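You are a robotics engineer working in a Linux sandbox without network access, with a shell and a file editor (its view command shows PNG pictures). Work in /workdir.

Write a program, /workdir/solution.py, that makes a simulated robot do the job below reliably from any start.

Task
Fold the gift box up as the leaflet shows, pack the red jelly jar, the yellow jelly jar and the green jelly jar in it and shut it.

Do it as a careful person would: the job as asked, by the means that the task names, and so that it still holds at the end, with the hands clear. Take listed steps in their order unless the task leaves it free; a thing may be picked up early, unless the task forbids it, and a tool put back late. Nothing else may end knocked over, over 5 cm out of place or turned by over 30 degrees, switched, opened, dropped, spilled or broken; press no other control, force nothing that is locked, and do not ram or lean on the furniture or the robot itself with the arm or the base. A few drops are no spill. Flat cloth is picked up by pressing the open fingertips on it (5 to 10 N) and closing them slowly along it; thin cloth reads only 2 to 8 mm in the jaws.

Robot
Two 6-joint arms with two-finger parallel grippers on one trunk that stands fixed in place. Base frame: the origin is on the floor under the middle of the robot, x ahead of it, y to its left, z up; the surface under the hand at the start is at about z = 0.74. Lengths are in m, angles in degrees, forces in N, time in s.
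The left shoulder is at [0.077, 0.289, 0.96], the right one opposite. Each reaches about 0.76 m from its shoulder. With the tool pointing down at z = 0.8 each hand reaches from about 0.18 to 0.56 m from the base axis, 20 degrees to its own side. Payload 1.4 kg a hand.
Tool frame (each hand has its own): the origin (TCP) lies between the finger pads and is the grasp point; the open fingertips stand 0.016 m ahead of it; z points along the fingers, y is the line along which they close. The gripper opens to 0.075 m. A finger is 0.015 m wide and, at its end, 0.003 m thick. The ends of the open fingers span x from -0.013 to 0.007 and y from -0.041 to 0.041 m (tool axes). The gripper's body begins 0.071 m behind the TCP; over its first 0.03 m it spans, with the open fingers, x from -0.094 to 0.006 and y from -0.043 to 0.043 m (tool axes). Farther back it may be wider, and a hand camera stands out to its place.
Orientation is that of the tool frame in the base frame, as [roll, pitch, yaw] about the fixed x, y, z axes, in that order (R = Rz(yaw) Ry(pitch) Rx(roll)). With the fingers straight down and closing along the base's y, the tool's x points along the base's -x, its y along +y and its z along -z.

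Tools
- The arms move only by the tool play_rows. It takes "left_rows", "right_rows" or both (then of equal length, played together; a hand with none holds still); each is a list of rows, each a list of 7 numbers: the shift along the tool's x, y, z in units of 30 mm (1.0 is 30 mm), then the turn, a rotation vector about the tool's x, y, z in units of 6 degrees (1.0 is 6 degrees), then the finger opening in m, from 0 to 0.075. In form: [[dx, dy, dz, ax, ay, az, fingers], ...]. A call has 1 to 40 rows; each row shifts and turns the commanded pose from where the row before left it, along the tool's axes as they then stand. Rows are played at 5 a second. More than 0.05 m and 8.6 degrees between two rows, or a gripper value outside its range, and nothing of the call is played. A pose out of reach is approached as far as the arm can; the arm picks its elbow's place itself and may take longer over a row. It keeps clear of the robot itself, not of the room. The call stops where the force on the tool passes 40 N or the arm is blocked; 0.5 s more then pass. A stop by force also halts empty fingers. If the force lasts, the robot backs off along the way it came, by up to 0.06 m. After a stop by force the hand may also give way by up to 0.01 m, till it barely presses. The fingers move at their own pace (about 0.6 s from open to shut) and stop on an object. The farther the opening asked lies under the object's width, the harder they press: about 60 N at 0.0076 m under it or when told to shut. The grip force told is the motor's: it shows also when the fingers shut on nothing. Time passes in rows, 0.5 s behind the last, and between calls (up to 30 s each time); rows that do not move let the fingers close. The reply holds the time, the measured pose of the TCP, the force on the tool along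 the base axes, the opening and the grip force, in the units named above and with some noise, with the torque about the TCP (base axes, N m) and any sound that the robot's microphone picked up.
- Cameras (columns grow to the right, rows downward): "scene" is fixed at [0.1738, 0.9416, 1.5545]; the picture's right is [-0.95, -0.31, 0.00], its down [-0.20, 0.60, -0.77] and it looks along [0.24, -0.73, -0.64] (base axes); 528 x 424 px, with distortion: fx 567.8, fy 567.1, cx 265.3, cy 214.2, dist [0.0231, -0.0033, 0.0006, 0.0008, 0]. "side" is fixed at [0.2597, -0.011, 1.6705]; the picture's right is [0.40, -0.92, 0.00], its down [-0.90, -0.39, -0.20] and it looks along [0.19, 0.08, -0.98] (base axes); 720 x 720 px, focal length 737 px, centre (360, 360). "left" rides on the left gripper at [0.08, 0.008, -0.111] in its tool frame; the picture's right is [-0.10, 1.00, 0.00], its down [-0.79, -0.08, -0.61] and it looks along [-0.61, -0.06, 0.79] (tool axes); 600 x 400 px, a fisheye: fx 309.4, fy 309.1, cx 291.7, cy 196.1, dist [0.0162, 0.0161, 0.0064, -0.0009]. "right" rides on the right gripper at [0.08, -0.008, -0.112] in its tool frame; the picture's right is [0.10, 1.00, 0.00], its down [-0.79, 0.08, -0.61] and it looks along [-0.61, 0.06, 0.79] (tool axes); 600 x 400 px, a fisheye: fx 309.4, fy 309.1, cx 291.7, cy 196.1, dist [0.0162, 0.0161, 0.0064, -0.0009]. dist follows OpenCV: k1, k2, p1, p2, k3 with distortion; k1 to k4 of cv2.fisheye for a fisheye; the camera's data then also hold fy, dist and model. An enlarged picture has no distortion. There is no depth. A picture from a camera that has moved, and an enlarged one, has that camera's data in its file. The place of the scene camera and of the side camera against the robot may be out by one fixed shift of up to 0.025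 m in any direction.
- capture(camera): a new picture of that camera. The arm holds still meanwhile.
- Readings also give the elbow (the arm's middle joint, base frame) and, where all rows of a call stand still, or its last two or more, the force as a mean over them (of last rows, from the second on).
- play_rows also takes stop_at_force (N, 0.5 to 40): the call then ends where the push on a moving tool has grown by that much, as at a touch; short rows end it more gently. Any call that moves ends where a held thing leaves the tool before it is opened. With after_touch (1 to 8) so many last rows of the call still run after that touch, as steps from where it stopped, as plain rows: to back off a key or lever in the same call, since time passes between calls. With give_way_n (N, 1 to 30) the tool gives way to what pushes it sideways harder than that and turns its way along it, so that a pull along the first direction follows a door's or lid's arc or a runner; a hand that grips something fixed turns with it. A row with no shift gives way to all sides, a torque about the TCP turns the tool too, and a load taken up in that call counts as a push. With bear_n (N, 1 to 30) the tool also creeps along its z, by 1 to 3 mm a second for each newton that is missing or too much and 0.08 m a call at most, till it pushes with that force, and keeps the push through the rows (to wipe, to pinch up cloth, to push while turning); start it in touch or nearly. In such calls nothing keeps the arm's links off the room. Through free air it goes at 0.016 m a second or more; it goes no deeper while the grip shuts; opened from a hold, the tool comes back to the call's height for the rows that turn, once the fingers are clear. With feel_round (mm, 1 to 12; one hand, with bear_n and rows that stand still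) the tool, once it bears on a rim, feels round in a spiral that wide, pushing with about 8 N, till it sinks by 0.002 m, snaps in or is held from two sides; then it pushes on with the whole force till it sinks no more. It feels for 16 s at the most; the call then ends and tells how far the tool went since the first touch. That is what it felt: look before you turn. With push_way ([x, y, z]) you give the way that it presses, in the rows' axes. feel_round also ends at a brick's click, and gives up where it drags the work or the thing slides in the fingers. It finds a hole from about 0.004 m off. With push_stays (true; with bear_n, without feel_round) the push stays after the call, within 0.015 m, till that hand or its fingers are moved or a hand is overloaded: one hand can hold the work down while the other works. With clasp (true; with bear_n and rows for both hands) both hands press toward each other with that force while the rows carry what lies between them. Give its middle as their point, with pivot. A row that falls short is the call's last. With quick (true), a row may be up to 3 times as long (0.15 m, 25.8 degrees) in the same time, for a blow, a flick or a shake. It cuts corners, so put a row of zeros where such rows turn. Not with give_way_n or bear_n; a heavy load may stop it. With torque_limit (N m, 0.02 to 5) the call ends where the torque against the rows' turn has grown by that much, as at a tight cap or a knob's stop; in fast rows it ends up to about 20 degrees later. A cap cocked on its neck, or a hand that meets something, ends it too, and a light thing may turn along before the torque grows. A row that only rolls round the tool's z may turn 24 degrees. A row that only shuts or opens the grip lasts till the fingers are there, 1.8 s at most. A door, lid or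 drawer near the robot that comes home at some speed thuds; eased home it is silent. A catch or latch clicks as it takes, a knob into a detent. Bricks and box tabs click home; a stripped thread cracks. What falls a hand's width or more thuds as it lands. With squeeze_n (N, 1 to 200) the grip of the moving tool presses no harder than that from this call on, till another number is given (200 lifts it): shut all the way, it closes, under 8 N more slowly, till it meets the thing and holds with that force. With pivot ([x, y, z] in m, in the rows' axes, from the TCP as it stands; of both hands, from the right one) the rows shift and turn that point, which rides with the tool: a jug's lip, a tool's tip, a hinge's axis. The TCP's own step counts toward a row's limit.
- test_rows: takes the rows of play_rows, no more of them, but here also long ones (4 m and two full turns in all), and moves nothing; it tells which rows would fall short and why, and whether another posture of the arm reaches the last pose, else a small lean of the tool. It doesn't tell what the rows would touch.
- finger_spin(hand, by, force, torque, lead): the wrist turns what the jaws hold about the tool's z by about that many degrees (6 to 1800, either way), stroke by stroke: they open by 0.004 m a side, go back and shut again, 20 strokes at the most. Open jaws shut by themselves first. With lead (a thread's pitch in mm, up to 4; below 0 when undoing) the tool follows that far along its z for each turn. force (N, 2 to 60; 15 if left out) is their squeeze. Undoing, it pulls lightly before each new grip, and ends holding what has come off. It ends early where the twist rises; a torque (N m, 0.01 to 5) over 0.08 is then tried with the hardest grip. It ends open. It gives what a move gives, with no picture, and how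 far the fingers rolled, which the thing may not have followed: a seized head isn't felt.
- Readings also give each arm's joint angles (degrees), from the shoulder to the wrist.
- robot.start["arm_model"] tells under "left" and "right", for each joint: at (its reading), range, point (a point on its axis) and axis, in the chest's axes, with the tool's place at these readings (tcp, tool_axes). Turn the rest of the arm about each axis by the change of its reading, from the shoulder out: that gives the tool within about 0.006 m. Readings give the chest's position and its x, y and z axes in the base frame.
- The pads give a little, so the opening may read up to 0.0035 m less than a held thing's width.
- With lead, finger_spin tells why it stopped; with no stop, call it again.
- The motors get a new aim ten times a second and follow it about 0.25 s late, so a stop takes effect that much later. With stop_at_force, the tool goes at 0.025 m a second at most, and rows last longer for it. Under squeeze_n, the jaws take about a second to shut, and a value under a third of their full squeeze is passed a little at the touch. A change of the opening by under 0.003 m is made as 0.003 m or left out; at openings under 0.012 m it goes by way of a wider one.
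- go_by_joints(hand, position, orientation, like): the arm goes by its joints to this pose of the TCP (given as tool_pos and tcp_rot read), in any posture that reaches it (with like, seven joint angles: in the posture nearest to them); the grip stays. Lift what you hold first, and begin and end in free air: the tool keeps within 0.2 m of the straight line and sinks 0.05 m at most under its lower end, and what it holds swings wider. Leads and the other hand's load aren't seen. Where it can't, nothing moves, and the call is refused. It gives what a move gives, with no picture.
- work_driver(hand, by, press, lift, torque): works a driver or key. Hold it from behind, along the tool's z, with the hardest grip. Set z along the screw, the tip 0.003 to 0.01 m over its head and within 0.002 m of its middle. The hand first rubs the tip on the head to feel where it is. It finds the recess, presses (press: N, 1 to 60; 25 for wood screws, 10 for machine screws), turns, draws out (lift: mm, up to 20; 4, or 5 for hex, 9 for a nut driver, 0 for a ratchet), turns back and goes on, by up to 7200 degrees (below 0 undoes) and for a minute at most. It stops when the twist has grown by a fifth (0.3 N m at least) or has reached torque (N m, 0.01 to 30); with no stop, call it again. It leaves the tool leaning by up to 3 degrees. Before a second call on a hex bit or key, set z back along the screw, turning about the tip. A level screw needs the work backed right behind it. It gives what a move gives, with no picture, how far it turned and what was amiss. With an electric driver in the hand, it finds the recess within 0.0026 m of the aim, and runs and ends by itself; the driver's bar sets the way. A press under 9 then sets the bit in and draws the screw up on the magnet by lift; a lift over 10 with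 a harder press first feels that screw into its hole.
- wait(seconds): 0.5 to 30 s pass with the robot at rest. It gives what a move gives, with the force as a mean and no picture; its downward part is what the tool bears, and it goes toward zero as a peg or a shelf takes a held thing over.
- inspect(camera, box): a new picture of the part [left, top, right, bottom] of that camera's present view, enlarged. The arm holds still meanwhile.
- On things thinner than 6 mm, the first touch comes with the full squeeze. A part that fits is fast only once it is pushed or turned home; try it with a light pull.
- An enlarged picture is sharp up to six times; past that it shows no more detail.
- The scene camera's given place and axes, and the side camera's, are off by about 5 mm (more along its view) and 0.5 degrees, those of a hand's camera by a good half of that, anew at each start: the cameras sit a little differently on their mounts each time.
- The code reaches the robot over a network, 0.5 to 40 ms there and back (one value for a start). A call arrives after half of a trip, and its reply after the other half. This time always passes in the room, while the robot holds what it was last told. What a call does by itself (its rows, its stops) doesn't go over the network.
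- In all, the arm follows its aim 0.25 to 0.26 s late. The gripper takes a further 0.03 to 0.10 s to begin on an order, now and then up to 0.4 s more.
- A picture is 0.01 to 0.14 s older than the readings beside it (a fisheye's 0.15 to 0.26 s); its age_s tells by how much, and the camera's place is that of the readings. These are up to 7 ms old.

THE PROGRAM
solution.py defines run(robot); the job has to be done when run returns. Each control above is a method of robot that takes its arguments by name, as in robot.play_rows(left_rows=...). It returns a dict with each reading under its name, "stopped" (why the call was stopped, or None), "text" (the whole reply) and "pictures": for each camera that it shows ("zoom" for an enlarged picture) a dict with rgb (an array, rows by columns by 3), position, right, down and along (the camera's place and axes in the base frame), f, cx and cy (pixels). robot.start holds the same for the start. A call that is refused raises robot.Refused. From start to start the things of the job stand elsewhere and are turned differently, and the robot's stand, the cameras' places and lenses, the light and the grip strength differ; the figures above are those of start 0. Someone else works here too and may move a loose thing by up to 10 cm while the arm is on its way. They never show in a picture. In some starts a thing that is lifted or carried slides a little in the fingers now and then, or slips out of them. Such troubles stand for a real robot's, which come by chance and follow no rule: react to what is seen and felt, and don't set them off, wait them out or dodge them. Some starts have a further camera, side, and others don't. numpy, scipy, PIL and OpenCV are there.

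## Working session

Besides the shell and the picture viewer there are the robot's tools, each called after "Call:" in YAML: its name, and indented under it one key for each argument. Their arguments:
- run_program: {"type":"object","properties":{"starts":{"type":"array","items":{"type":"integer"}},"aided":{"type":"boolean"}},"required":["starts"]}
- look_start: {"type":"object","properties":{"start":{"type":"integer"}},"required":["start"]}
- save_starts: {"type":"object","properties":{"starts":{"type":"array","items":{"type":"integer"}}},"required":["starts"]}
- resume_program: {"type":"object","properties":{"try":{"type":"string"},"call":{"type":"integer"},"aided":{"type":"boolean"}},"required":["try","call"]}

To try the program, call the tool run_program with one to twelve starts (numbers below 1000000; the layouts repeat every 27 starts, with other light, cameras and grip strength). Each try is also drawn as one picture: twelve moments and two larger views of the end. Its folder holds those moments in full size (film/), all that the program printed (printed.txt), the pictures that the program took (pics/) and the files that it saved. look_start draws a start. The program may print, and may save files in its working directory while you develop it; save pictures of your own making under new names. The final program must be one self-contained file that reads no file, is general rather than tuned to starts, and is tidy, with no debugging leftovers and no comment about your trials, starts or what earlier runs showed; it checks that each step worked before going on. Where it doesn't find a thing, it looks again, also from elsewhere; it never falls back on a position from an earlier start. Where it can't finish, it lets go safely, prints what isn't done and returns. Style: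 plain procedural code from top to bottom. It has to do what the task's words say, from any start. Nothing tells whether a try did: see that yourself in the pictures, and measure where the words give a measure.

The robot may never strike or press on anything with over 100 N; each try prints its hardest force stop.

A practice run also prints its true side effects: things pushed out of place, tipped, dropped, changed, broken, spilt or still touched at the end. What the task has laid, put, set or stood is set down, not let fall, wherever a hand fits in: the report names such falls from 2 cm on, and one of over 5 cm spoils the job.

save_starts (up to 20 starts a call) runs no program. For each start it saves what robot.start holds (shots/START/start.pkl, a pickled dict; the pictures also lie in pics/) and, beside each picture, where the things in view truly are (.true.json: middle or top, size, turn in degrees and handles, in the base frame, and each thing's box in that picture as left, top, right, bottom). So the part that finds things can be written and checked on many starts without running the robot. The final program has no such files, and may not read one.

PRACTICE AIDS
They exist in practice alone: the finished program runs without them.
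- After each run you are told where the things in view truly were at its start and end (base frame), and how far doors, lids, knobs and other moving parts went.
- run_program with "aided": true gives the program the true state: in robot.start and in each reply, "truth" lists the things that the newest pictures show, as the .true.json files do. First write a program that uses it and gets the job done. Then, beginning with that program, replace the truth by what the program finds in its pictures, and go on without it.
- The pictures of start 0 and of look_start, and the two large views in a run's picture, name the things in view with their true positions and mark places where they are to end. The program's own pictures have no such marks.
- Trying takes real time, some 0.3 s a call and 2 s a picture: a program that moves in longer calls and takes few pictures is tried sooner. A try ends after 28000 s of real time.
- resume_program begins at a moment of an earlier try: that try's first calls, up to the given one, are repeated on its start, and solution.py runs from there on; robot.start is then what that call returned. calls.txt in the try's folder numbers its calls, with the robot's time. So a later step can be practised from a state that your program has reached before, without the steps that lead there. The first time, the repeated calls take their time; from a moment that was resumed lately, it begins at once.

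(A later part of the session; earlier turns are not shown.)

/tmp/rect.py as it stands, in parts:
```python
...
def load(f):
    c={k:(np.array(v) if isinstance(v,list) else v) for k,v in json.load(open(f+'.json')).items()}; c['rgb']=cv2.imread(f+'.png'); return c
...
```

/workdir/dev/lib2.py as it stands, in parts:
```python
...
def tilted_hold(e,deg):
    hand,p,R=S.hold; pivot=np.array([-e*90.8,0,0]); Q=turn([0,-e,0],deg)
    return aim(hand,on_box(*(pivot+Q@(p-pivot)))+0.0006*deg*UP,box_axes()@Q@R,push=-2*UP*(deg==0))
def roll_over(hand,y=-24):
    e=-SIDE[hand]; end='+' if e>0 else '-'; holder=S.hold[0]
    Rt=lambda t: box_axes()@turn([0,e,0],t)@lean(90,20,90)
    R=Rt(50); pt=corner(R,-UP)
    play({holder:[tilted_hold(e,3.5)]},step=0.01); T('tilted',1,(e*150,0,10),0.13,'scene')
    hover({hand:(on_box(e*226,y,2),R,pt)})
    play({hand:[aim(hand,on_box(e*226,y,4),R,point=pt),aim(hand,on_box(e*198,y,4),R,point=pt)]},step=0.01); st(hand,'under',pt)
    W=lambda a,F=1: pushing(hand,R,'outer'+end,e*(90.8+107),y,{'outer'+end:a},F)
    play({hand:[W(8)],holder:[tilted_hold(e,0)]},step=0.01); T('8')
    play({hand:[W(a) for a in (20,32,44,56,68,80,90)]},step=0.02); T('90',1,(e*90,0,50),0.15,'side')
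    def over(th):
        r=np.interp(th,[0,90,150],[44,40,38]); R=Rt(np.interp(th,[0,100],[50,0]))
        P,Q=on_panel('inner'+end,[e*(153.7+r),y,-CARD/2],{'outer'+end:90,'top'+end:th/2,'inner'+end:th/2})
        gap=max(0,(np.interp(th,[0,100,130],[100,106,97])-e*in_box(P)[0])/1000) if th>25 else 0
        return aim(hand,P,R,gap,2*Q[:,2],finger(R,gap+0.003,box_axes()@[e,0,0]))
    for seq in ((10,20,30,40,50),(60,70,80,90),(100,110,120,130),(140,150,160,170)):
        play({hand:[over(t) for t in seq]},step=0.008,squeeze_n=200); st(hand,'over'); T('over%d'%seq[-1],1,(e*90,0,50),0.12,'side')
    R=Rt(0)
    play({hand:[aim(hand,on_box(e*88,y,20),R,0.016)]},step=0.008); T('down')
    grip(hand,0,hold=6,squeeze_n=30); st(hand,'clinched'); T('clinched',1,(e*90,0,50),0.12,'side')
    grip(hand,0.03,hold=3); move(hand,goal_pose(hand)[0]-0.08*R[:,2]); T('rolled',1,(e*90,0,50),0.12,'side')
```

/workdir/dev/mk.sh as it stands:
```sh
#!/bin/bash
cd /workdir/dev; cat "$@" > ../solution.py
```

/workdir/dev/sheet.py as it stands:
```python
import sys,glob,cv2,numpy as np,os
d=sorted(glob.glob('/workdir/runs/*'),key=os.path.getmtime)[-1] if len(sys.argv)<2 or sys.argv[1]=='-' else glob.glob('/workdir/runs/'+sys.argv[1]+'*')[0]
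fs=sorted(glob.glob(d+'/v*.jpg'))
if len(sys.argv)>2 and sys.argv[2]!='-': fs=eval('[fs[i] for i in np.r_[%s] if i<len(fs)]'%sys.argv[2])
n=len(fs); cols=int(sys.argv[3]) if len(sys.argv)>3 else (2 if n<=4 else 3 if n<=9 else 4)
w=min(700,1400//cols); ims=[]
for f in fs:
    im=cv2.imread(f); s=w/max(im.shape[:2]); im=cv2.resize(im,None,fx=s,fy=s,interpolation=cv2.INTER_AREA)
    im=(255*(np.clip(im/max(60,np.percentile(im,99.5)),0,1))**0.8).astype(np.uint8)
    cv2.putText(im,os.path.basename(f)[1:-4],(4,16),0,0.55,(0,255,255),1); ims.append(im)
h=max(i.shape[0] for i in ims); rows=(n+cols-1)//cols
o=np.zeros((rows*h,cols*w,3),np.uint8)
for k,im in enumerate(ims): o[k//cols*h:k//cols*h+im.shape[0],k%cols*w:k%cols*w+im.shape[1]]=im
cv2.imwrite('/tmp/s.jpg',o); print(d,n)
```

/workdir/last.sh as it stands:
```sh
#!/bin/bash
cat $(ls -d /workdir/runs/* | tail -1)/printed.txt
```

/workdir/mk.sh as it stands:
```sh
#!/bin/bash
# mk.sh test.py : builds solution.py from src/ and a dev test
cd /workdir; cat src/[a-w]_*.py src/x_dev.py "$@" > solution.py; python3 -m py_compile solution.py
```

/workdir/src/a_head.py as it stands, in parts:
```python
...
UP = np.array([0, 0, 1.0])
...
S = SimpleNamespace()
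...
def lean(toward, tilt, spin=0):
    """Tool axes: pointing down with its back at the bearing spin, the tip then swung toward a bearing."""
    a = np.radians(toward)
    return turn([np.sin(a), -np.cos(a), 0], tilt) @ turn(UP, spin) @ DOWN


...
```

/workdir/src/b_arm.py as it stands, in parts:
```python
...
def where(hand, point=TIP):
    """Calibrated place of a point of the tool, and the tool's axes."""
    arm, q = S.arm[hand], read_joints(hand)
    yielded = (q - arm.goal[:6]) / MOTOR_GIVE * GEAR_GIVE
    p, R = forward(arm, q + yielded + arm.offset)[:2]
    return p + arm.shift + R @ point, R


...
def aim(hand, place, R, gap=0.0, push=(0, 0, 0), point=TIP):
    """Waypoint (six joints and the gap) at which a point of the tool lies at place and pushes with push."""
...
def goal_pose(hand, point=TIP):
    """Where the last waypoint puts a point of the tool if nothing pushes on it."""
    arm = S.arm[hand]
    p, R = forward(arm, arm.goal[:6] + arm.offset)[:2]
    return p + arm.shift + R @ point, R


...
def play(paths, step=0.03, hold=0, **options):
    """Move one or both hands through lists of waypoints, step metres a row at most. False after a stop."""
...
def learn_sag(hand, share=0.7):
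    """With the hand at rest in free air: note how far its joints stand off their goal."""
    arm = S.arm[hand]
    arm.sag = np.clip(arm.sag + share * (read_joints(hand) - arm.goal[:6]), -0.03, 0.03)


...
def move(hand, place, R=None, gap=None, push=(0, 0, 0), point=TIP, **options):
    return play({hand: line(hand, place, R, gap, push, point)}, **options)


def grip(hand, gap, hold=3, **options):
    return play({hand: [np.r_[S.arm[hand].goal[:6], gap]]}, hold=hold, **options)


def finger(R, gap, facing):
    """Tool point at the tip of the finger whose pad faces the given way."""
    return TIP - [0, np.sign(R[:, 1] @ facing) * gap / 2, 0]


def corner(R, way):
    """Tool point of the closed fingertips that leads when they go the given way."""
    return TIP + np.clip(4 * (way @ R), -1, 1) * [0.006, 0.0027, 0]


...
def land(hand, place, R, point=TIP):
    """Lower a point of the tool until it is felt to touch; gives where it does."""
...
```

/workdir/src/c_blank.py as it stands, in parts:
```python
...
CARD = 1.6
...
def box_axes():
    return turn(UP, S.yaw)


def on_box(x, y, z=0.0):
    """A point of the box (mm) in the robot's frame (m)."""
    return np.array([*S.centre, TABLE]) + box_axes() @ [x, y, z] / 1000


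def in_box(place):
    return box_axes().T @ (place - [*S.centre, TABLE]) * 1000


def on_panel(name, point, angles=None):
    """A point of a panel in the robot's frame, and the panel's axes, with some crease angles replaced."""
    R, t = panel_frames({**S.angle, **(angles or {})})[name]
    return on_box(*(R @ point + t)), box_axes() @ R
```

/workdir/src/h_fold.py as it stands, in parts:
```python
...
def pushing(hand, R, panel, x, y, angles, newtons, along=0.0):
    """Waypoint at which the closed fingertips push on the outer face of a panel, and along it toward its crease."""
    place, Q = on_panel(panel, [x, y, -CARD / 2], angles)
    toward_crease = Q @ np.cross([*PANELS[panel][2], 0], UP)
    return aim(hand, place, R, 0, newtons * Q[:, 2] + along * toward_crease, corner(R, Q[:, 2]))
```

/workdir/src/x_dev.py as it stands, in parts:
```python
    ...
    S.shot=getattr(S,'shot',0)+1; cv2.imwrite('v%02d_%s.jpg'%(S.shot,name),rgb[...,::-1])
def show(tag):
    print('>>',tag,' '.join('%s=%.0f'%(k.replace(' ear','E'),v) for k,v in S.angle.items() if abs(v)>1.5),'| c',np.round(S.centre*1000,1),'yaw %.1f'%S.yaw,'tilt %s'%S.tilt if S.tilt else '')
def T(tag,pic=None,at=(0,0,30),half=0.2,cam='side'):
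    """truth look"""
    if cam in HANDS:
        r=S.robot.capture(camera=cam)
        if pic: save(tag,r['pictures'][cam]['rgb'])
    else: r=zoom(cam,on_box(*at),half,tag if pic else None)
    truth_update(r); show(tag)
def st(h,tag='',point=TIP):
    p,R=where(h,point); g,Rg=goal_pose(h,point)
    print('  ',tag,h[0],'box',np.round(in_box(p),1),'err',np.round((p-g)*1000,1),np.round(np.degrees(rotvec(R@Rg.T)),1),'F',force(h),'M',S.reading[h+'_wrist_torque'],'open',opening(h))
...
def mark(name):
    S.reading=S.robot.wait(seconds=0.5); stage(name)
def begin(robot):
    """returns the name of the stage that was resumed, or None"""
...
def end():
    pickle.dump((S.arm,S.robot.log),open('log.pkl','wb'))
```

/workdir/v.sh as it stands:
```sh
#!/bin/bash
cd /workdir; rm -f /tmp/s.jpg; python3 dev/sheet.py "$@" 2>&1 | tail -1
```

```bash
cd /workdir; ./last.sh | tail -42 | cut -c1-220; ./v.sh
```

```text
>> top front=89 back=71 frontE-=-6 frontE+=-6 backE-=-8 backE+=163 tuck=16 | c [427.1  36.6] yaw -88.2 
>> done front=89 back=71 frontE-=-6 frontE+=-6 backE-=-8 backE+=163 tuck=16 | c [427.   36.2] yaw -88.5 
>> at front=89 back=71 frontE-=-6 frontE+=-3 backE-=-8 backE+=82 tuck=16 | c [426.8  36. ] yaw -88.7 
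>> 90 front=89 back=71 frontE-=-6 frontE+=97 backE-=-8 backE+=82 tuck=16 | c [427.  36.] yaw -88.6 
   top r box [ 61.4 -39.6  28.6] err [ 4.7  0.6 -0.6] [-0.2 -1.6 -0.4] F [1.7 0.3 0.1] M [0.01, -0.02, 0.04] open 0.0
>> top front=89 back=71 frontE-=-6 frontE+=166 backE-=-8 backE+=82 tuck=16 | c [426.3  35.6] yaw -89.0 
>> done front=89 back=71 frontE-=-6 frontE+=85 backE-=-8 backE+=82 tuck=16 | c [426.3  35.4] yaw -89.1 
>> released front=82 back=71 frontE-=-6 frontE+=85 backE-=-8 backE+=82 tuck=16 | c [426.3  35.5] yaw -89.0 
   gripped r box [ 57.3 -54.9  36.6] err [ 1.6  0.8 -1.8] [-0.1 -0.3 -0.5] F [0.9 0.3 2.7] M [-0.12, 0.01, -0.04] open 0.0016
>> gripped front=90 back=71 frontE-=-6 frontE+=85 backE-=-8 backE+=82 tuck=16 | c [422.  35.] yaw -90.0 
>> at front=90 back=71 frontE-=-6 frontE+=85 backE-=-12 backE+=82 tuck=16 | c [422.2  33.5] yaw -90.6 
>> 90 front=90 back=71 frontE-=-6 frontE+=85 backE-=89 backE+=82 tuck=16 | c [424.8  31.9] yaw -91.3 
   top l box [-52.6  43.4  22.2] err [0.3 0.2 1.4] [ 0.3 -0.1  0.1] F [-1.1  0.6  0.5] M [-0.03, 0.01, 0.0] open 0.0
>> top front=90 back=67 frontE-=-6 frontE+=85 backE-=165 backE+=82 tuck=16 | c [425.  32.] yaw -91.2 
>> done front=90 back=67 frontE-=-6 frontE+=85 backE-=165 backE+=82 tuck=16 | c [424.   32.6] yaw -90.7 
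>> at front=90 back=67 frontE-=-4 frontE+=85 backE-=84 backE+=82 tuck=16 | c [423.8  32.8] yaw -90.6 
>> 90 front=89 back=67 frontE-=92 frontE+=85 backE-=84 backE+=82 tuck=16 | c [426.   32.8] yaw -90.7 
   top l box [-64.2 -40.   27.7] err [ 4.2  2.3 -1.4] [-0.1 -0.9  0.1] F [ 1.1  0.7 -0.2] M [0.0, -0.02, -0.01] open 0.0
>> top front=89 back=67 frontE-=162 frontE+=85 backE-=84 backE+=82 tuck=16 | c [424.7  33.5] yaw -90.2 
>> done front=89 back=67 frontE-=82 frontE+=85 backE-=84 backE+=82 tuck=16 | c [424.3  33.9] yaw -90.2 
>> pushed front=90 back=92 frontE-=82 frontE+=85 backE-=84 backE+=82 wing-=6 lid=3 tuck=16 | c [423.8  33.9] yaw -89.9 tilt 1
>> nudged front=89 back=85 frontE-=82 frontE+=85 backE-=84 backE+=82 tuck=16 | c [424.1  33.9] yaw -90.0 
>> ears front=89 back=85 frontE-=82 frontE+=85 backE-=84 backE+=82 tuck=16 | c [424.1  33.9] yaw -90.0 
>> ears front=89 back=85 frontE-=82 frontE+=85 backE-=84 backE+=82 tuck=16 | c [424.1  33.9] yaw -90.0 
== STAGE ears try 043_start19 call 265 clock 322.5
>> tilted front=89 back=84 frontE-=82 outer+=3 frontE+=85 backE-=84 backE+=82 tuck=16 | c [422.8  33.3] yaw -89.7 tilt 4
   under l box [-200.2  -21.7    1.4] err [ 2.3  2.3 -2.6] [ 1.3 -1.  -0.1] F [ 0.6  1.9 -0.6] M [-0.04, -0.01, -0.02] open 0.0
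>> 8 front=90 back=83 outer-=6 frontE-=82 frontE+=85 top-=6 backE-=84 backE+=82 inner-=6 tuck=16 | c [420.7  29.3] yaw -89.0 
>> 90 front=89 back=83 outer-=86 frontE-=89 frontE+=85 top-=7 backE-=89 backE+=82 inner-=7 tuck=16 | c [421.2  31. ] yaw -89.0 
   over l box [-74.4 -22.1  83.5] err [ 3.9 -4.   4. ] [-0.2 -1.  -1. ] F [-1.  -0.5  1.1] M [-0.06, 0.0, -0.01] open 0.046
>> over50 front=90 back=83 outer-=90 frontE-=90 frontE+=85 top-=37 backE-=90 backE+=82 inner-=14 tuck=16 | c [420.9  30.9] yaw -88.8 
   over l box [-74.8 -22.8  61.9] err [ 4.  -5.4  3.5] [-0.  -0.5 -0.4] F [-0.9  0.1  0.7] M [0.01, -0.03, -0.01] open 0.0577
>> over90 front=90 back=83 outer-=86 frontE-=89 frontE+=85 top-=80 backE-=89 backE+=82 inner-=12 tuck=16 | c [421.   31.1] yaw -88.8 
   over l box [-78.  -24.   35.3] err [ 3.4 -6.5  0.6] [-0.5 -0.8 -0.2] F [0.4 0.9 1.8] M [-0.01, 0.01, 0.03] open 0.0407
>> over130 front=90 back=83 outer-=88 frontE-=89 frontE+=85 top-=77 backE-=89 backE+=82 inner-=58 tuck=16 | c [421.   31.1] yaw -88.8 
   over l box [-89.3 -23.   21.4] err [ 3.7 -7.7  0.7] [-1.1 -0.6 -0.6] F [-0.1 -1.8  1.8] M [-0.03, 0.02, 0.02] open 0.0191
>> over170 front=89 back=83 outer-=89 frontE-=89 frontE+=85 top-=88 backE-=89 backE+=82 inner-=80 tuck=16 | c [420.8  33.1] yaw -88.7 
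>> down front=89 back=83 outer-=89 frontE-=89 frontE+=85 top-=88 backE-=89 backE+=82 inner-=80 tuck=16 | c [420.8  33.1] yaw -88.7 
   clinched l box [-86.6 -23.5  19.4] err [ 0.5 -1.4 -0.6] [ 0.2  0.1 -0.4] F [0.2 0.2 3.9] M [0.0, 0.12, 0.04] open 0.0057
>> clinched front=90 back=83 outer-=90 frontE-=90 frontE+=85 top-=72 backE-=90 backE+=82 inner-=108 tuck=16 | c [420.9  32.1] yaw -88.8 
>> rolled front=90 back=83 outer-=50 frontE-=87 frontE+=85 top-=47 backE-=84 backE+=82 inner-=59 tuck=16 | c [420.1  33. ] yaw -88.6 
== STAGE rollL try 043_start19 call 290 clock 347.5
/workdir/runs/043_start19 10
```

View /tmp/s.jpg

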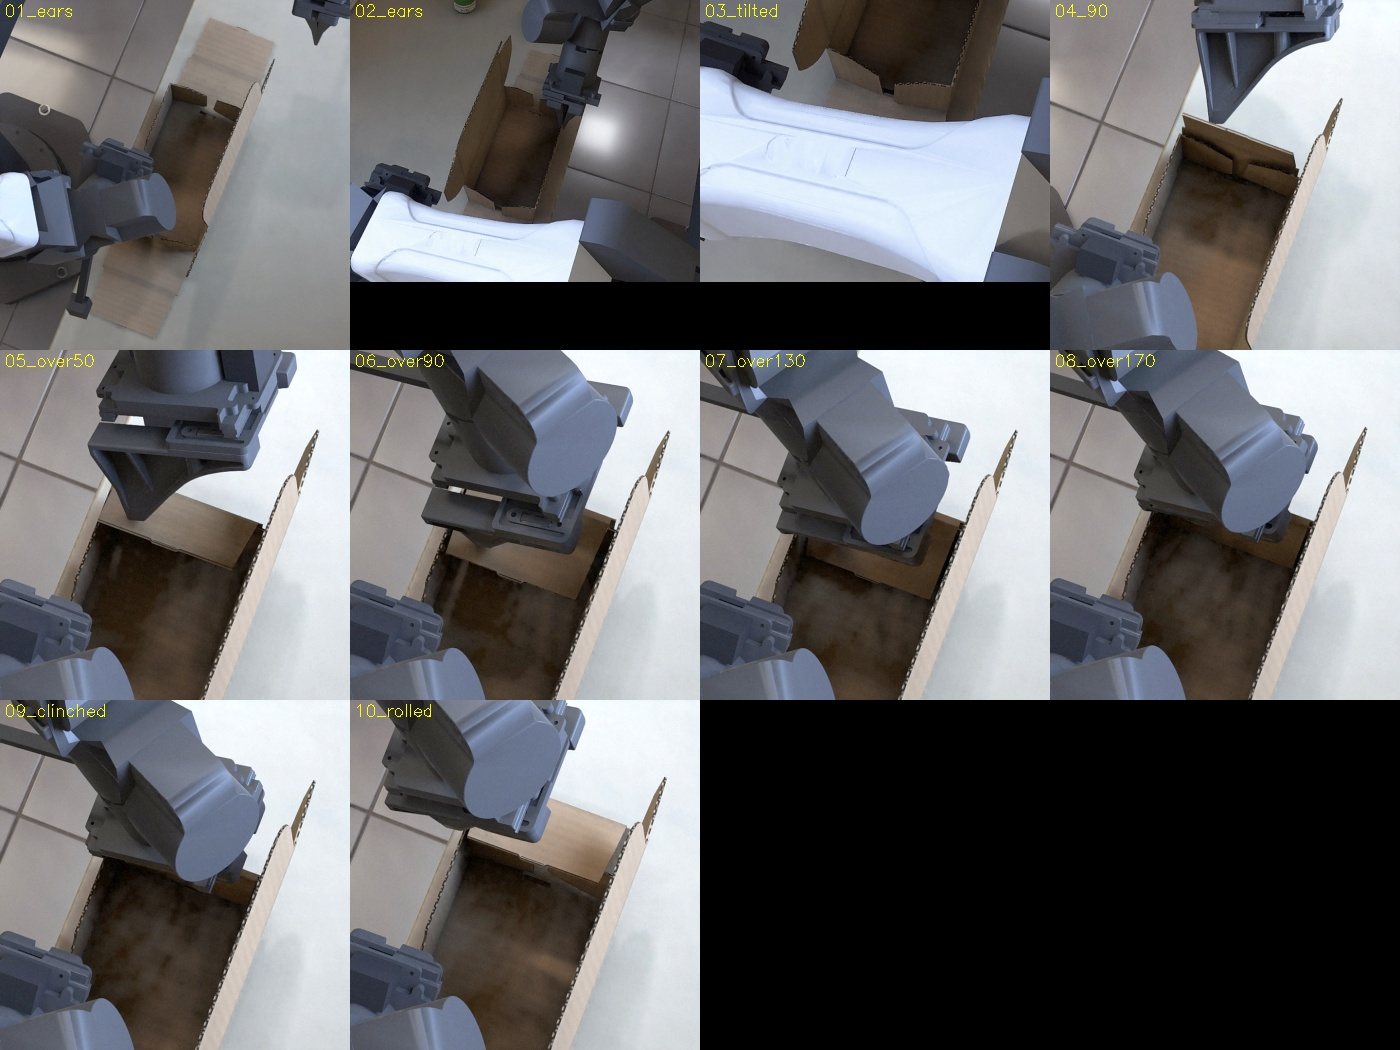

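```bash
cd /workdir; python3 - <<'EOF'
s=open('dev/lib2.py').read()
a=s.index("    R=Rt(0)\n    play({hand:[aim(hand,on_box(e*88,y,20)")
s=s[:a]
s=s.replace("T('over%d'%seq[-1],1,(e*90,0,50),0.12,'side')","T('over%d'%seq[-1])").replace("T('90',1,(e*90,0,50),0.15,'side')","T('90')").replace("T('tilted',1,(e*150,0,10),0.13,'scene')","T('tilted')")
open('dev/lib2.py','w').write(s)
s=open('src/x_dev.py').read()
s=s.replace("""def show(tag):
    print('>>',tag,' '.join('%s=%.0f'%(k.replace(' ear','E'),v) for k,v in S.angle.items() if abs(v)>1.5)""","""def show(tag):
    old=getattr(S,'shown',{}); S.shown=old; ch={k:v for k,v in S.angle.items() if abs(v-old.get(k,0))>0.9}; old.update(ch)
    print('>>',tag,' '.join('%s=%.0f'%(k.replace(' ear','E'),v) for k,v in ch.items())""")
open('src/x_dev.py','w').write(s)
EOF
cat > dev/t9.py <<'EOF'
def run(robot):
    at=begin(robot)
    if at=='ears':
        roll_over('left')
        mark('over'); at='over'
    if at=='over':
        hand='left'; e=-1; y=-24; R=box_axes()@lean(90,20,90)
        play({hand:[aim(hand,on_box(e*88,y,12),R,0.016)]},step=0.008); T('down')
        for F in (2,4,8):
            grip(hand,0,hold=8,squeeze_n=F); st(hand,'clinched'); T('clinched')
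        for F in (5,10,20):
            play({hand:[aim(hand,on_box(e*88,y,12),R,0,-F*UP)]},step=0.004,hold=2); st(hand,'down'); T('down')
        grip(hand,0,hold=8,squeeze_n=30); st(hand,'clinched'); T('clinched')
        play({hand:[aim(hand,on_box(e*88,y,12),R,0)]},step=0.004,hold=2)
        grip(hand,0.03,hold=3);  T('open'); move(hand,goal_pose(hand)[0]-0.08*R[:,2]); T('rolled',1,(e*90,0,50),0.12,'side')
    end()
EOF
./mk.sh dev/lib2.py dev/t9.py
```

```text
(no output)
```

Call:
resume_program:
  try: "043_start19"
  call: 265
  aided: true

```text
start 19: the program ran to its end; ended at 360 s after 39 calls; force stops 6, the hardest at 50 N; side effects: gift front is still touched; picture: runs/044_start19/film.png
truly, at the start (base frame, m): gift box middle [0.478, 0.036, 0.741], turned -84.0 degrees; red jelly jar middle [0.467, -0.251, 0.761], turned 82.0 degrees; gift box inside top [0.482, 0.036, 0.742], turned -84.0 degrees; yellow jelly jar middle [0.615, -0.329, 0.761], turned 88.0 degrees; green jelly jar middle [0.62, -0.232, 0.761], turned -156.0 degrees; gift box front wall middle [0.399, 0.027, 0.741], turned to 0.0 degrees (shut 90.0, open 0.0); gift box left front ear middle [0.389, 0.138, 0.741], turned to -0.0 degrees (shut 90.0, open 0.0); gift box right inner wall middle [0.497, -0.145, 0.741], turned to -0.0 degrees (shut 90.0, open 0.0); gift box right front ear middle [0.411, -0.083, 0.741], turned to -0.0 degrees (shut 90.0, open 0.0); gift box right wall top middle [0.493, -0.115, 0.741], turned to -0.0 degrees (shut 90.0, open 0.0); gift box right outer wall middle [0.49, -0.084, 0.741], turned to -0.0 degrees (shut 90.0, open 0.0); gift box left outer wall middle [0.466, 0.155, 0.741], turned to -0.0 degrees (shut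 90.0, open 0.0); gift box left wall top middle [0.462, 0.186, 0.741], turned to -0.0 degrees (shut 90.0, open 0.0); gift box left inner wall middle [0.459, 0.216, 0.741], turned to -0.0 degrees (shut 90.0, open 0.0); gift box right back ear middle [0.567, -0.066, 0.741], turned to 0.0 degrees (shut 90.0, open 0.0); gift box back wall middle [0.558, 0.044, 0.741], turned to -0.0 degrees (shut 90.0, open 0.0)
truly, at the end (base frame, m): gift box middle [0.425, 0.033, 0.742], turned -89.0 degrees; red jelly jar middle [0.467, -0.251, 0.761], turned 82.0 degrees; gift box inside top [0.429, 0.033, 0.743], turned -89.0 degrees; yellow jelly jar middle [0.615, -0.329, 0.761], turned 88.0 degrees; green jelly jar middle [0.62, -0.232, 0.761], turned -156.0 degrees; gift box right front ear middle [0.397, -0.058, 0.77], turned to 84.9 degrees (shut 90.0, open 0.0); gift box front wall middle [0.373, 0.032, 0.77], turned to 89.0 degrees (shut 90.0, open 0.0); gift box right outer wall middle [0.427, -0.087, 0.743], turned to 0.7 degrees (shut 90.0, open 0.0); gift box right back ear middle [0.46, -0.058, 0.773], turned to 82.1 degrees (shut 90.0, open 0.0); gift box left inner wall middle [0.423, 0.178, 0.814], turned to 1.3 degrees (shut 90.0, open 0.0); gift box left front ear middle [0.394, 0.123, 0.769], turned to 86.2 degrees (shut 90.0, open 0.0); gift box left wall top middle [0.423, 0.163, 0.787], turned to 8.8 degrees (shut 90.0, open 0.0); gift box right wall top middle [0.427, -0.118, 0.743], turned to 0.0 degrees (shut 90.0, open 0.0); gift box left outer wall middle [0.423, 0.143, 0.763], turned to 50.1 degrees (shut 90.0, open 0.0); gift box back wall middle [0.481, 0.034, 0.77], turned to 80.5 degrees (shut 90.0, open 0.0); gift box left lid wing middle [0.491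, 0.139, 0.849], turned to 1.3 degrees (shut 90.0, open 0.0)
truly, parts that move: gift box front wall turns from 90 (shut) to 0 (open) degrees: 0 at the start, 0 to 90.2 on the way, 89 at the end; gift box left front ear turns from 90 (shut) to 0 (open) degrees: -0 at the start, -5.9 to 162.4 on the way, 86.2 at the end; gift box right inner wall turns from 90 (shut) to 0 (open) degrees: -0 at the start, -0 to -0 on the way, 0 at the end; gift box right front ear turns from 90 (shut) to 0 (open) degrees: -0 at the start, -6 to 166.3 on the way, 84.9 at the end; gift box right wall top turns from 90 (shut) to 0 (open) degrees: -0 at the start, -0 to 0.1 on the way, 0 at the end; gift box right outer wall turns from 90 (shut) to 0 (open) degrees: -0 at the start, -0 to 3.6 on the way, 0.7 at the end; gift box left outer wall turns from 90 (shut) to 0 (open) degrees: -0 at the start, -1.9 to 90.4 on the way, 50.1 at the end; gift box left wall top turns from 90 (shut) to 0 (open) degrees: -0 at the start, -0 to 17.6 on the way, 8.8 at the end
.] F [-3.7 -0.9  7.8] M [-0.06, -0.26, 0.04] open 0.017
>> over170 outer-=78 top-=14 inner-=-0 | c [421.4  31.7] yaw -89.1 
== STAGE over try 044_start19 call 283 clock 340.9
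   ! 284 ['stopped in row 4 (left hand): the force on the tool passed its limit at 50 N (the readings are from after the stop); the commanded pose is now the measured one']
>> down outer-=84 top-=8 backE-=88 inner-=-2 | c [422.7  33.2] yaw -89.0 
   clinched l box [-99.  -25.6  37. ] err [ 0.2  5.7 -1.9] [ 1.5  0.3 -0.3] F [-5.6  0.4 19.3] M [0.0, -0.29, 0.12] open 0.017
>> clinched outer-=78 top-=14 backE-=87 inner-=-0 | c [422.7  33. ] yaw -89.1 
   clinched l box [-99.1 -25.5  37. ] err [ 0.3  5.6 -1.9] [ 1.5  0.3 -0.4] F [-4.2 -1.1 19.3] M [-0.02, -0.18, 0.18] open 0.017
>> clinched  | c [422.7  33. ] yaw -89.1 
   clinched l box [-92.2 -24.8  38.6] err [ 1.1 -1.2 -0.2] [-0.4  0.7 -0.6] F [-8.1  0.  23.3] M [-0.19, -0.9, 0.07] open 0.0041
>> clinched outer-=90 top-=6 backE-=90 inner-=-7 | c [423.1  33. ] yaw -89.3 
   ! 292 ['stopped in row 5 (left hand): the force on the tool passed its limit at 48 N (the readings are from after the stop); the commanded pose is now the measured one']
   down l box [-91.2 -26.1  39.4] err [0. 0. 0.] [0. 0. 0.] F [-1.8  1.2 15.2] M [-0.14, 0.05, 0.03] open 0.0039
>> down  | c [423.6  33.1] yaw -89.0 
   ! 294 ['stopped in row 5 (left hand): the force on the tool passed its limit at 49 N (the readings are from after the stop); the commanded pose is now the measured one']
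   down l box [-91.4 -26.   39.3] err [0. 0. 0.] [0. 0. 0.] F [-2.3  0.5 15.5] M [-0.11, -0.11, 0.06] open 0.0039
>> down top-=5 | c [424.1  33. ] yaw -89.3 
   ! 296 ['stopped in row 6 (left hand): the force on the tool passed its limit at 46 N (the readings are from after the stop); the commanded pose is now the measured one']
   down l box [-91.3 -26.6  39.3] err [0. 0. 0.] [0. 0. 0.] F [-3.2  1.4 15.6] M [-0.06, -0.11, 0.09] open 0.0039
>> down  | c [424.1  33. ] yaw -89.3 
   clinched l box [-91.8 -25.9  38.6] err [ 0.7  0.5 -0.7] [-0.2  0.1  0.1] F [-4.9  0.  19.4] M [-0.15, -0.67, 0.12] open 0.0035
>> clinched  | c [424.5  33. ] yaw -89.2 
   ! 300 ['stopped in row 5 (left hand): the force on the tool passed its limit at 44 N (the readings are from after the stop); the commanded pose is now the measured one']
>> open outer-=68 frontE-=88 top-=18 backE-=84 inner-=6 | c [425.1  33. ] yaw -89.3 
>> rolled back=80 outer-=50 frontE-=86 top-=9 inner-=1 | c [424.9  33. ] yaw -89.2
```

```bash
cd /workdir; ./last.sh | head -16 | cut -c1-220
```

```text
resumed 043_start19_ears 322_523_222_862_373_-38_784 322_523_222_862_373_-38_784
>> tilted front=89 back=84 frontE-=82 outer+=3 frontE+=85 backE-=84 backE+=82 wing-=1 lid=1 tuck=16 | c [422.8  33.3] yaw -89.7 tilt 4
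   under l box [-200.1  -21.4    1.1] err [ 2.6  2.2 -2.9] [ 1.1 -0.6 -0.4] F [ 0.6  1.7 -0.7] M [-0.01, -0.02, 0.01] open 0.0
>> 8 front=90 back=83 outer-=7 outer+=1 top-=6 inner-=6 | c [420.3  30. ] yaw -89.1 
>> 90 front=89 outer-=86 frontE-=89 top-=7 backE-=89 inner-=7 | c [421.2  31.9] yaw -89.0 
   over l box [-76.8 -22.5  81.8] err [ 3.4 -1.7  2.3] [ 0.8 -0.6 -1. ] F [0.  1.1 0.8] M [0.02, 0.02, -0.02] open 0.046
>> over50 outer-=83 top-=5 inner-=2 | c [421.   31.9] yaw -88.8 
   over l box [-77.9 -24.7  60.1] err [ 2.1 -2.3  1.7] [ 0.5  0.1 -0.5] F [-1.1  0.8  0.2] M [-0.03, -0.01, -0.04] open 0.0577
>> over90 outer-=75 backE-=86 | c [421.   31.7] yaw -88.9 
   over l box [-87.6 -26.3  37.3] err [1.  3.1 2.6] [ 1.9 -0.3 -0.3] F [-0.5  2.9  7.3] M [0.08, 0.07, 0.05] open 0.0409
>> over130 outer-=74 top-=11 inner-=6 | c [421.   31.8] yaw -88.9 
   ! 281 ['stopped in row 4 (left hand): the force on the tool passed its limit at 42 N (the readings are from after the stop); the commanded pose is now the measured one']
   over l box [-98.  -24.2  38.4] err [0. 0. 0.] [0. 0. 0.] F [-3.7 -0.9  7.8] M [-0.06, -0.26, 0.04] open 0.017
>> over170 outer-=78 top-=14 inner-=-0 | c [421.4  31.7] yaw -89.1 
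== STAGE over try 044_start19 call 283 clock 340.9
   ! 284 ['stopped in row 4 (left hand): the force on the tool passed its limit at 50 N (the readings are from after the stop); the commanded pose is now the measured one']
```

```bash
cd /workdir; python3 - <<'EOF'
s=open('dev/lib2.py').read()
a=s.index("    W=lambda a,F=1: pushing(hand,R,'outer'")
s=s[:a]+'''    W=lambda a,F=1: pushing(hand,R,'outer'+end,e*(90.8+np.interp(a,[10,70],[107,97])),y,{'outer'+end:a},F)
    play({hand:[W(8)],holder:[tilted_hold(e,0)]},step=0.01); T('8')
    play({hand:[W(a) for a in (20,32,44,56,68,80,90)]},step=0.02); T('90')
    def over(th):
        r=np.interp(th,[0,70,130],[34,34,40]); R=Rt(np.interp(th,[0,95],[50,0]))
        P,Q=on_panel('inner'+end,[e*(153.7+r),y,-CARD/2],{'outer'+end:90,'top'+end:min(th*0.8,88),'inner'+end:th-min(th*0.8,88)})
        gap=np.interp(th,[10,75],[0,1])*(np.interp(th,[100,130],[102,97])-e*in_box(P)[0])/1000
        return aim(hand,P,R,gap,2*Q[:,2],finger(R,gap+0.003,box_axes()@[e,0,0]))
    for seq in ((10,20,30,40,50),(60,70,80,90),(100,110,120,130),(140,150,160,170)):
        play({hand:[over(t) for t in seq]},step=0.005,squeeze_n=200); st(hand,'over'); T('over%d'%seq[-1])
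'''
open('dev/lib2.py','w').write(s)
EOF
./mk.sh dev/lib2.py dev/t9.py
```

```text
(no output)
```

Call:
resume_program:
  try: "043_start19"
  call: 265
  aided: true

```text
start 19: the program ran to its end; ended at 363 s after 39 calls; force stops 0; side effects: gift front is still touched; picture: runs/045_start19/film.png
truly, at the start (base frame, m): gift box middle [0.478, 0.036, 0.741], turned -84.0 degrees; red jelly jar middle [0.467, -0.251, 0.761], turned 82.0 degrees; gift box inside top [0.482, 0.036, 0.742], turned -84.0 degrees; yellow jelly jar middle [0.615, -0.329, 0.761], turned 88.0 degrees; green jelly jar middle [0.62, -0.232, 0.761], turned -156.0 degrees; gift box front wall middle [0.399, 0.027, 0.741], turned to 0.0 degrees (shut 90.0, open 0.0); gift box left front ear middle [0.389, 0.138, 0.741], turned to -0.0 degrees (shut 90.0, open 0.0); gift box right inner wall middle [0.497, -0.145, 0.741], turned to -0.0 degrees (shut 90.0, open 0.0); gift box right front ear middle [0.411, -0.083, 0.741], turned to -0.0 degrees (shut 90.0, open 0.0); gift box right wall top middle [0.493, -0.115, 0.741], turned to -0.0 degrees (shut 90.0, open 0.0); gift box right outer wall middle [0.49, -0.084, 0.741], turned to -0.0 degrees (shut 90.0, open 0.0); gift box left outer wall middle [0.466, 0.155, 0.741], turned to -0.0 degrees (shut 90.0, open 0.0); gift box left wall top middle [0.462, 0.186, 0.741], turned to -0.0 degrees (shut 90.0, open 0.0); gift box left inner wall middle [0.459, 0.216, 0.741], turned to -0.0 degrees (shut 90.0, open 0.0); gift box right back ear middle [0.567, -0.066, 0.741], turned to 0.0 degrees (shut 90.0, open 0.0); gift box back wall middle [0.558, 0.044, 0.741], turned to -0.0 degrees (shut 90.0, open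 0.0)
truly, at the end (base frame, m): gift box middle [0.422, 0.033, 0.741], turned -89.0 degrees; red jelly jar middle [0.467, -0.251, 0.761], turned 82.0 degrees; gift box inside top [0.426, 0.033, 0.742], turned -89.0 degrees; yellow jelly jar middle [0.615, -0.329, 0.761], turned 88.0 degrees; green jelly jar middle [0.62, -0.232, 0.761], turned -156.0 degrees; gift box right front ear middle [0.395, -0.058, 0.769], turned to 84.9 degrees (shut 90.0, open 0.0); gift box front wall middle [0.371, 0.032, 0.77], turned to 89.5 degrees (shut 90.0, open 0.0); gift box left wall top middle [0.421, 0.122, 0.8], turned to 81.6 degrees (shut 90.0, open 0.0); gift box left front ear middle [0.391, 0.121, 0.769], turned to 89.4 degrees (shut 90.0, open 0.0); gift box right outer wall middle [0.424, -0.087, 0.741], turned to 0.8 degrees (shut 90.0, open 0.0); gift box right back ear middle [0.457, -0.058, 0.771], turned to 82.1 degrees (shut 90.0, open 0.0); gift box left inner wall middle [0.421, 0.119, 0.772], turned to 97.6 degrees (shut 90.0, open 0.0); gift box left outer wall middle [0.42, 0.124, 0.771], turned to 89.6 degrees (shut 90.0, open 0.0); gift box right wall top middle [0.425, -0.118, 0.742], turned to 0.1 degrees (shut 90.0, open 0.0); gift box left back ear middle [0.453, 0.122, 0.772], turned to 89.4 degrees (shut 90.0, open 0.0); gift box left lid wing middle [0.484, 0.138, 0.85], turned to 1.3 degrees (shut 90.0, open 0.0)
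truly, parts that move: gift box front wall turns from 90 (shut) to 0 (open) degrees: 0 at the start, 0 to 90.1 on the way, 89.5 at the end; gift box left front ear turns from 90 (shut) to 0 (open) degrees: -0 at the start, -0 to 90 on the way, 89.4 at the end; gift box right inner wall turns from 90 (shut) to 0 (open) degrees: -0 at the start, -0 to -0 on the way, 0 at the end; gift box right front ear turns from 90 (shut) to 0 (open) degrees: -0 at the start, -0 to 85 on the way, 84.9 at the end; gift box right wall top turns from 90 (shut) to 0 (open) degrees: -0 at the start, -0 to 0.1 on the way, 0.1 at the end; gift box right outer wall turns from 90 (shut) to 0 (open) degrees: -0 at the start, -0 to 3.6 on the way, 0.8 at the end; gift box left outer wall turns from 90 (shut) to 0 (open) degrees: -0 at the start, -0 to 90.4 on the way, 89.6 at the end; gift box left wall top turns from 90 (shut) to 0 (open) degrees: -0 at the start, -0 to 84.6 on the way, 81.6 at the end
nder l box [-200.1  -21.4    1.1] err [ 2.6  2.2 -2.9] [ 1.1 -0.6 -0.4] F [ 0.6  1.7 -0.7] M [-0.01, -0.02, 0.01] open 0.0
>> 8 front=90 outer-=7 outer+=1 top-=6 inner-=6 | c [420.7  30.4] yaw -89.0 
>> 90 outer-=86 frontE-=89 backE-=89 | c [421.4  31.1] yaw -89.1 
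   over l box [-69.8 -20.8  82.5] err [ 5.1 -3.7  3.7] [ 0.  -0.9 -1. ] F [-0.9  0.7  1.3] M [-0.02, -0.01, 0.01] open 0.0248
>> over50 outer-=90 top-=40 backE-=90 inner-=13 | c [421.4  31.2] yaw -89.0 
   over l box [-75.7 -22.4  61.5] err [ 4.3 -4.   3.5] [-0.2 -0.5 -0.3] F [-1.   0.5  2. ] M [-0.04, -0.02, 0.0] open 0.0501
>> over90 outer-=86 top-=82 backE-=89 inner-=12 | c [421.4  31.1] yaw -89.0 
   over l box [-79.7 -23.3  33.6] err [ 4.1 -4.   1.7] [-0.2 -0.6 -0. ] F [ 0.2 -0.5  1.3] M [0.0, 0.05, -0.02] open 0.0421
>> over130 outer-=88 top-=85 inner-=53 | c [421.4  31.7] yaw -89.1 
   over l box [-89.5 -21.9  18.3] err [ 4.8 -7.2 -0.2] [-1.4 -0.5 -0.8] F [ 0.2 -2.   1.7] M [-0.05, -0.03, 0.01] open 0.0193
>> over170 inner-=85 | c [421.1  33.4] yaw -88.9 
== STAGE over try 045_start19 call 283 clock 343.0
>> down back=83 | c [421.1  33.8] yaw -88.7 
   clinched l box [-84.5 -22.2  10.5] err [ 1.6 -3.1 -1.5] [-0.6 -0.1 -0.5] F [ 0.4 -0.4  2.5] M [-0.02, 0.0, 0.02] open 0.0138
>> clinched outer-=90 top-=80 backE-=90 inner-=92 | c [421.   33.5] yaw -88.7 
   clinched l box [-87.2 -22.4  10.7] err [ 1.3 -0.7 -1.3] [-0.  -0.1 -0.1] F [0.3 0.  2.7] M [-0.01, -0.05, 0.05] open 0.0062
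>> clinched top-=72 inner-=108 | c [420.9  33. ] yaw -88.8 
   clinched l box [-87.7 -22.5  10.7] err [ 1.3 -0.7 -1.3] [-0.  -0.1 -0.1] F [ 0.1 -0.9  2. ] M [-0.03, -0.02, 0.03] open 0.0062
>> clinched  | c [420.9  33. ] yaw -88.8 
   down l box [-87.1 -22.4  10.9] err [ 7.8 -3.5  2.7] [-0.5 -1.5 -0.2] F [-0.1  1.   5.6] M [-0.02, -0.14, 0.01] open 0.0062
>> down inner-=107 | c [420.9  33. ] yaw -88.8 
   down l box [-87.2 -22.3  10.8] err [14.2 -6.1  6.3] [-0.9 -2.8 -0. ] F [ 1.5 -0.1  8.4] M [-0.03, -0.11, 0.02] open 0.0062
>> down top-=77 inner-=104 | c [420.9  33. ] yaw -88.8 
   down l box [-87.9 -23.9   5.9] err [ 25.2 -10.8   8.1] [-1.9 -5.1  0.1] F [ 2.4 -0.7 10.8] M [-0.01, -0.13, -0.01] open 0.0062
>> down top-=83 inner-=97 | c [420.9  33. ] yaw -88.8 
   clinched l box [-88.8 -23.2   5.9] err [ 25.9 -10.    8.1] [-2.  -5.   0.2] F [ 1.7 -1.4 11. ] M [0.0, -0.25, 0.03] open 0.0057
>> clinched  | c [420.9  33. ] yaw -88.8 
>> open top-=82 | c [422.7  33.5] yaw -89.1 
>> rolled  | c [422.2  32.9] yaw -89.0
```

```bash
cd /workdir; grep -n '!' runs/045_start19/printed.txt; tail -22 runs/045_start19/calls.txt | cut -c1-260; ./v.sh
```

```text
283 343.0 s wait
284 344.0 s play_rows
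285 344.0 s inspect
286 346.3 s play_rows
287 346.3 s inspect
288 348.7 s play_rows
289 348.7 s inspect
290 351.0 s play_rows
291 351.0 s inspect
292 352.4 s play_rows
293 352.4 s inspect
294 353.8 s play_rows
295 353.8 s inspect
296 355.5 s play_rows
297 355.5 s inspect
298 357.9 s play_rows
299 357.9 s inspect
300 360.4 s play_rows
301 362.0 s play_rows
302 362.0 s inspect
303 363.1 s play_rows
304 363.1 s inspect
/workdir/runs/045_start19 1
```

View /tmp/s.jpg

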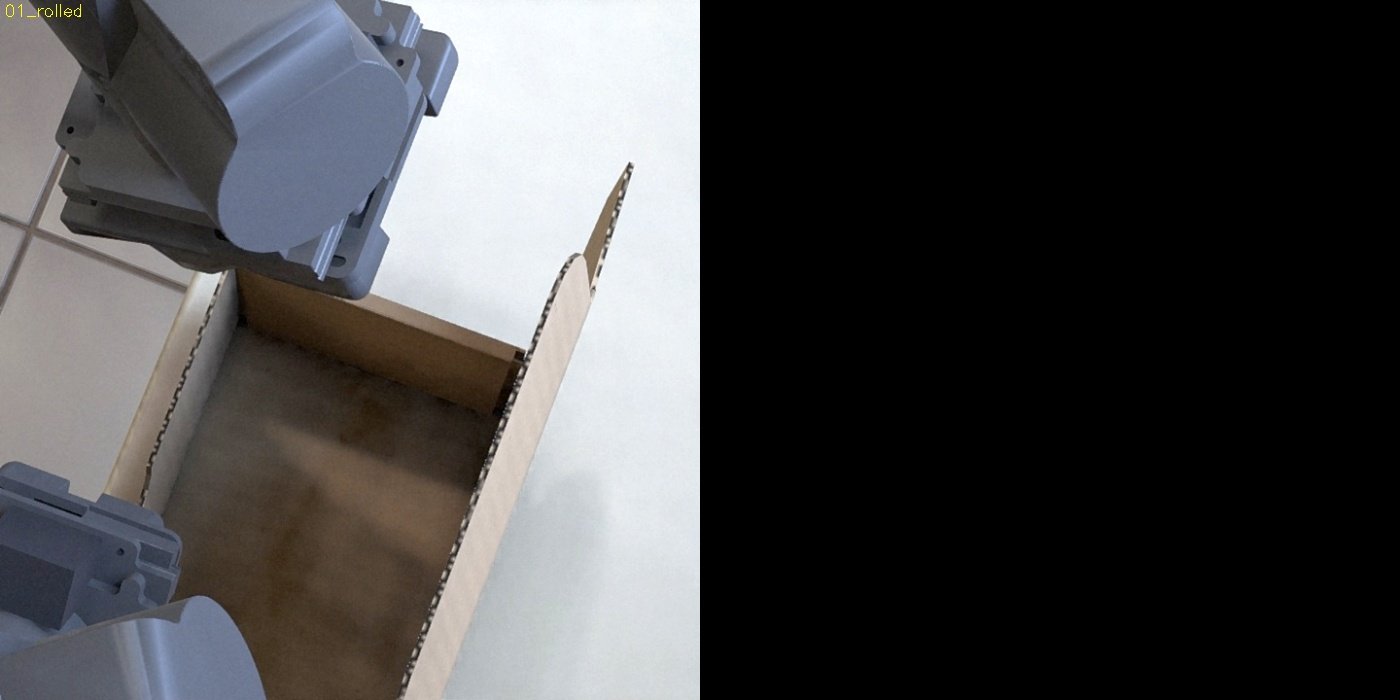

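```bash
cd /workdir; python3 - <<'EOF'
import pickle
arm,log=pickle.load(open('runs/045_start19/log.pkl','rb'))
for n,g,r in log:
    if n in (296,):
        print(r['text']); print(r.keys())
    if 'click' in r['text'] or 'sound' in r['text'] or 'heard' in r['text']: print(n,[l for l in r['text'].split('\n') if 'click' in l or 'sound' in l])
EOF
```

```text
clock: 355.5
left_tool_pos: [0.3881, 0.1277, 0.7572]
left_tcp_rot: [178.8, 15.5, 179.9]
left_ft_force: [2.4, -0.7, 10.8]
left_mean force: [2.38, -0.53, 11.2]
left_wrist_torque: [-0.01, -0.13, -0.01]
left_opening: 0.0062
left_gripper_force: 8.1
left_joint angles: [28.3, 35.2, 0.0, 112.4, 19.3, 98.3, 27.4]
left_elbow: [0.2111, 0.218, 1.1759]
right_tool_pos: [0.3724, -0.0411, 0.7844]
right_tcp_rot: [176.8, 34.1, -91.0]
right_ft_force: [-0.3, -0.9, 1.1]
right_mean force: [-0.9, -0.18, 1.05]
right_wrist_torque: [0.13, -0.01, -0.02]
right_opening: 0.0016
right_gripper_force: 59.3
right_joint angles: [32.2, 33.3, 0.0, 110.9, 18.5, 60.1, -53.0]
right_elbow: [0.199, -0.212, 1.181]
left joints allow a turn about the tool's z of: [150.0, -90.0]
chest position: [-0.0002, -0.0004, 0.96]
chest axes: [[1.0, 0.0, 0.0001], [0.0, 1.0, 0.0001], [-0.0001, -0.0001, 1.0]]
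dict_keys(['stopped', 'text', 'clock', 'left_tool_pos', 'left_tcp_rot', 'left_ft_force', 'left_mean force', 'left_wrist_torque', 'left_opening', 'left_gripper_force', 'left_joint angles', 'left_elbow', 'right_tool_pos', 'right_tcp_rot', 'right_ft_force', 'right_mean force', 'right_wrist_torque', 'right_opening', 'right_gripper_force', 'right_joint angles', 'right_elbow', "left joints allow a turn about the tool's z of", 'chest position', 'chest axes'])
```

```bash
cd /workdir; cat > dev/t9.py <<'EOF'
def run(robot):
    at=begin(robot)
    if at=='over':
        hand='left'; e=-1; y=-24; R=box_axes()@lean(90,20,90)
        grip(hand,0,hold=8,squeeze_n=12); st(hand,'clinched'); T('clinched')
        for F in (10,16,22,28):
            play({hand:[aim(hand,on_box(e*88,y,14),R,0,-F*UP)]},step=0.004,hold=2); st(hand,'down'); T('down')
        play({hand:[aim(hand,where(hand)[0],R,0)]},step=0.004,hold=2)
        grip(hand,0.03,hold=3);  T('open'); move(hand,on_box(e*88,-15,75)); T('rolled')
        R=box_axes()@lean(90,20,90); pt=corner(R,-UP); P=on_box(e*88.4,-15,60)
        play({hand:[aim(hand,P+0.01*UP,R,0,point=pt)]},hold=3,squeeze_n=200); learn_sag(hand)
        P=land(hand,P,R,pt); st(hand,'landed',pt)
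        for F in (5,10,20):
            play({hand:[aim(hand,P,R,0,-F*UP,pt)]},step=0.004,hold=2); st(hand,'press',pt); T('press')
        play({hand:[aim(hand,P,R,0,point=pt),aim(hand,P+0.03*UP,R,0,point=pt)]},step=0.01); T('off')
    end()
EOF
./mk.sh dev/lib2.py dev/t9.py
```

```text
(no output)
```

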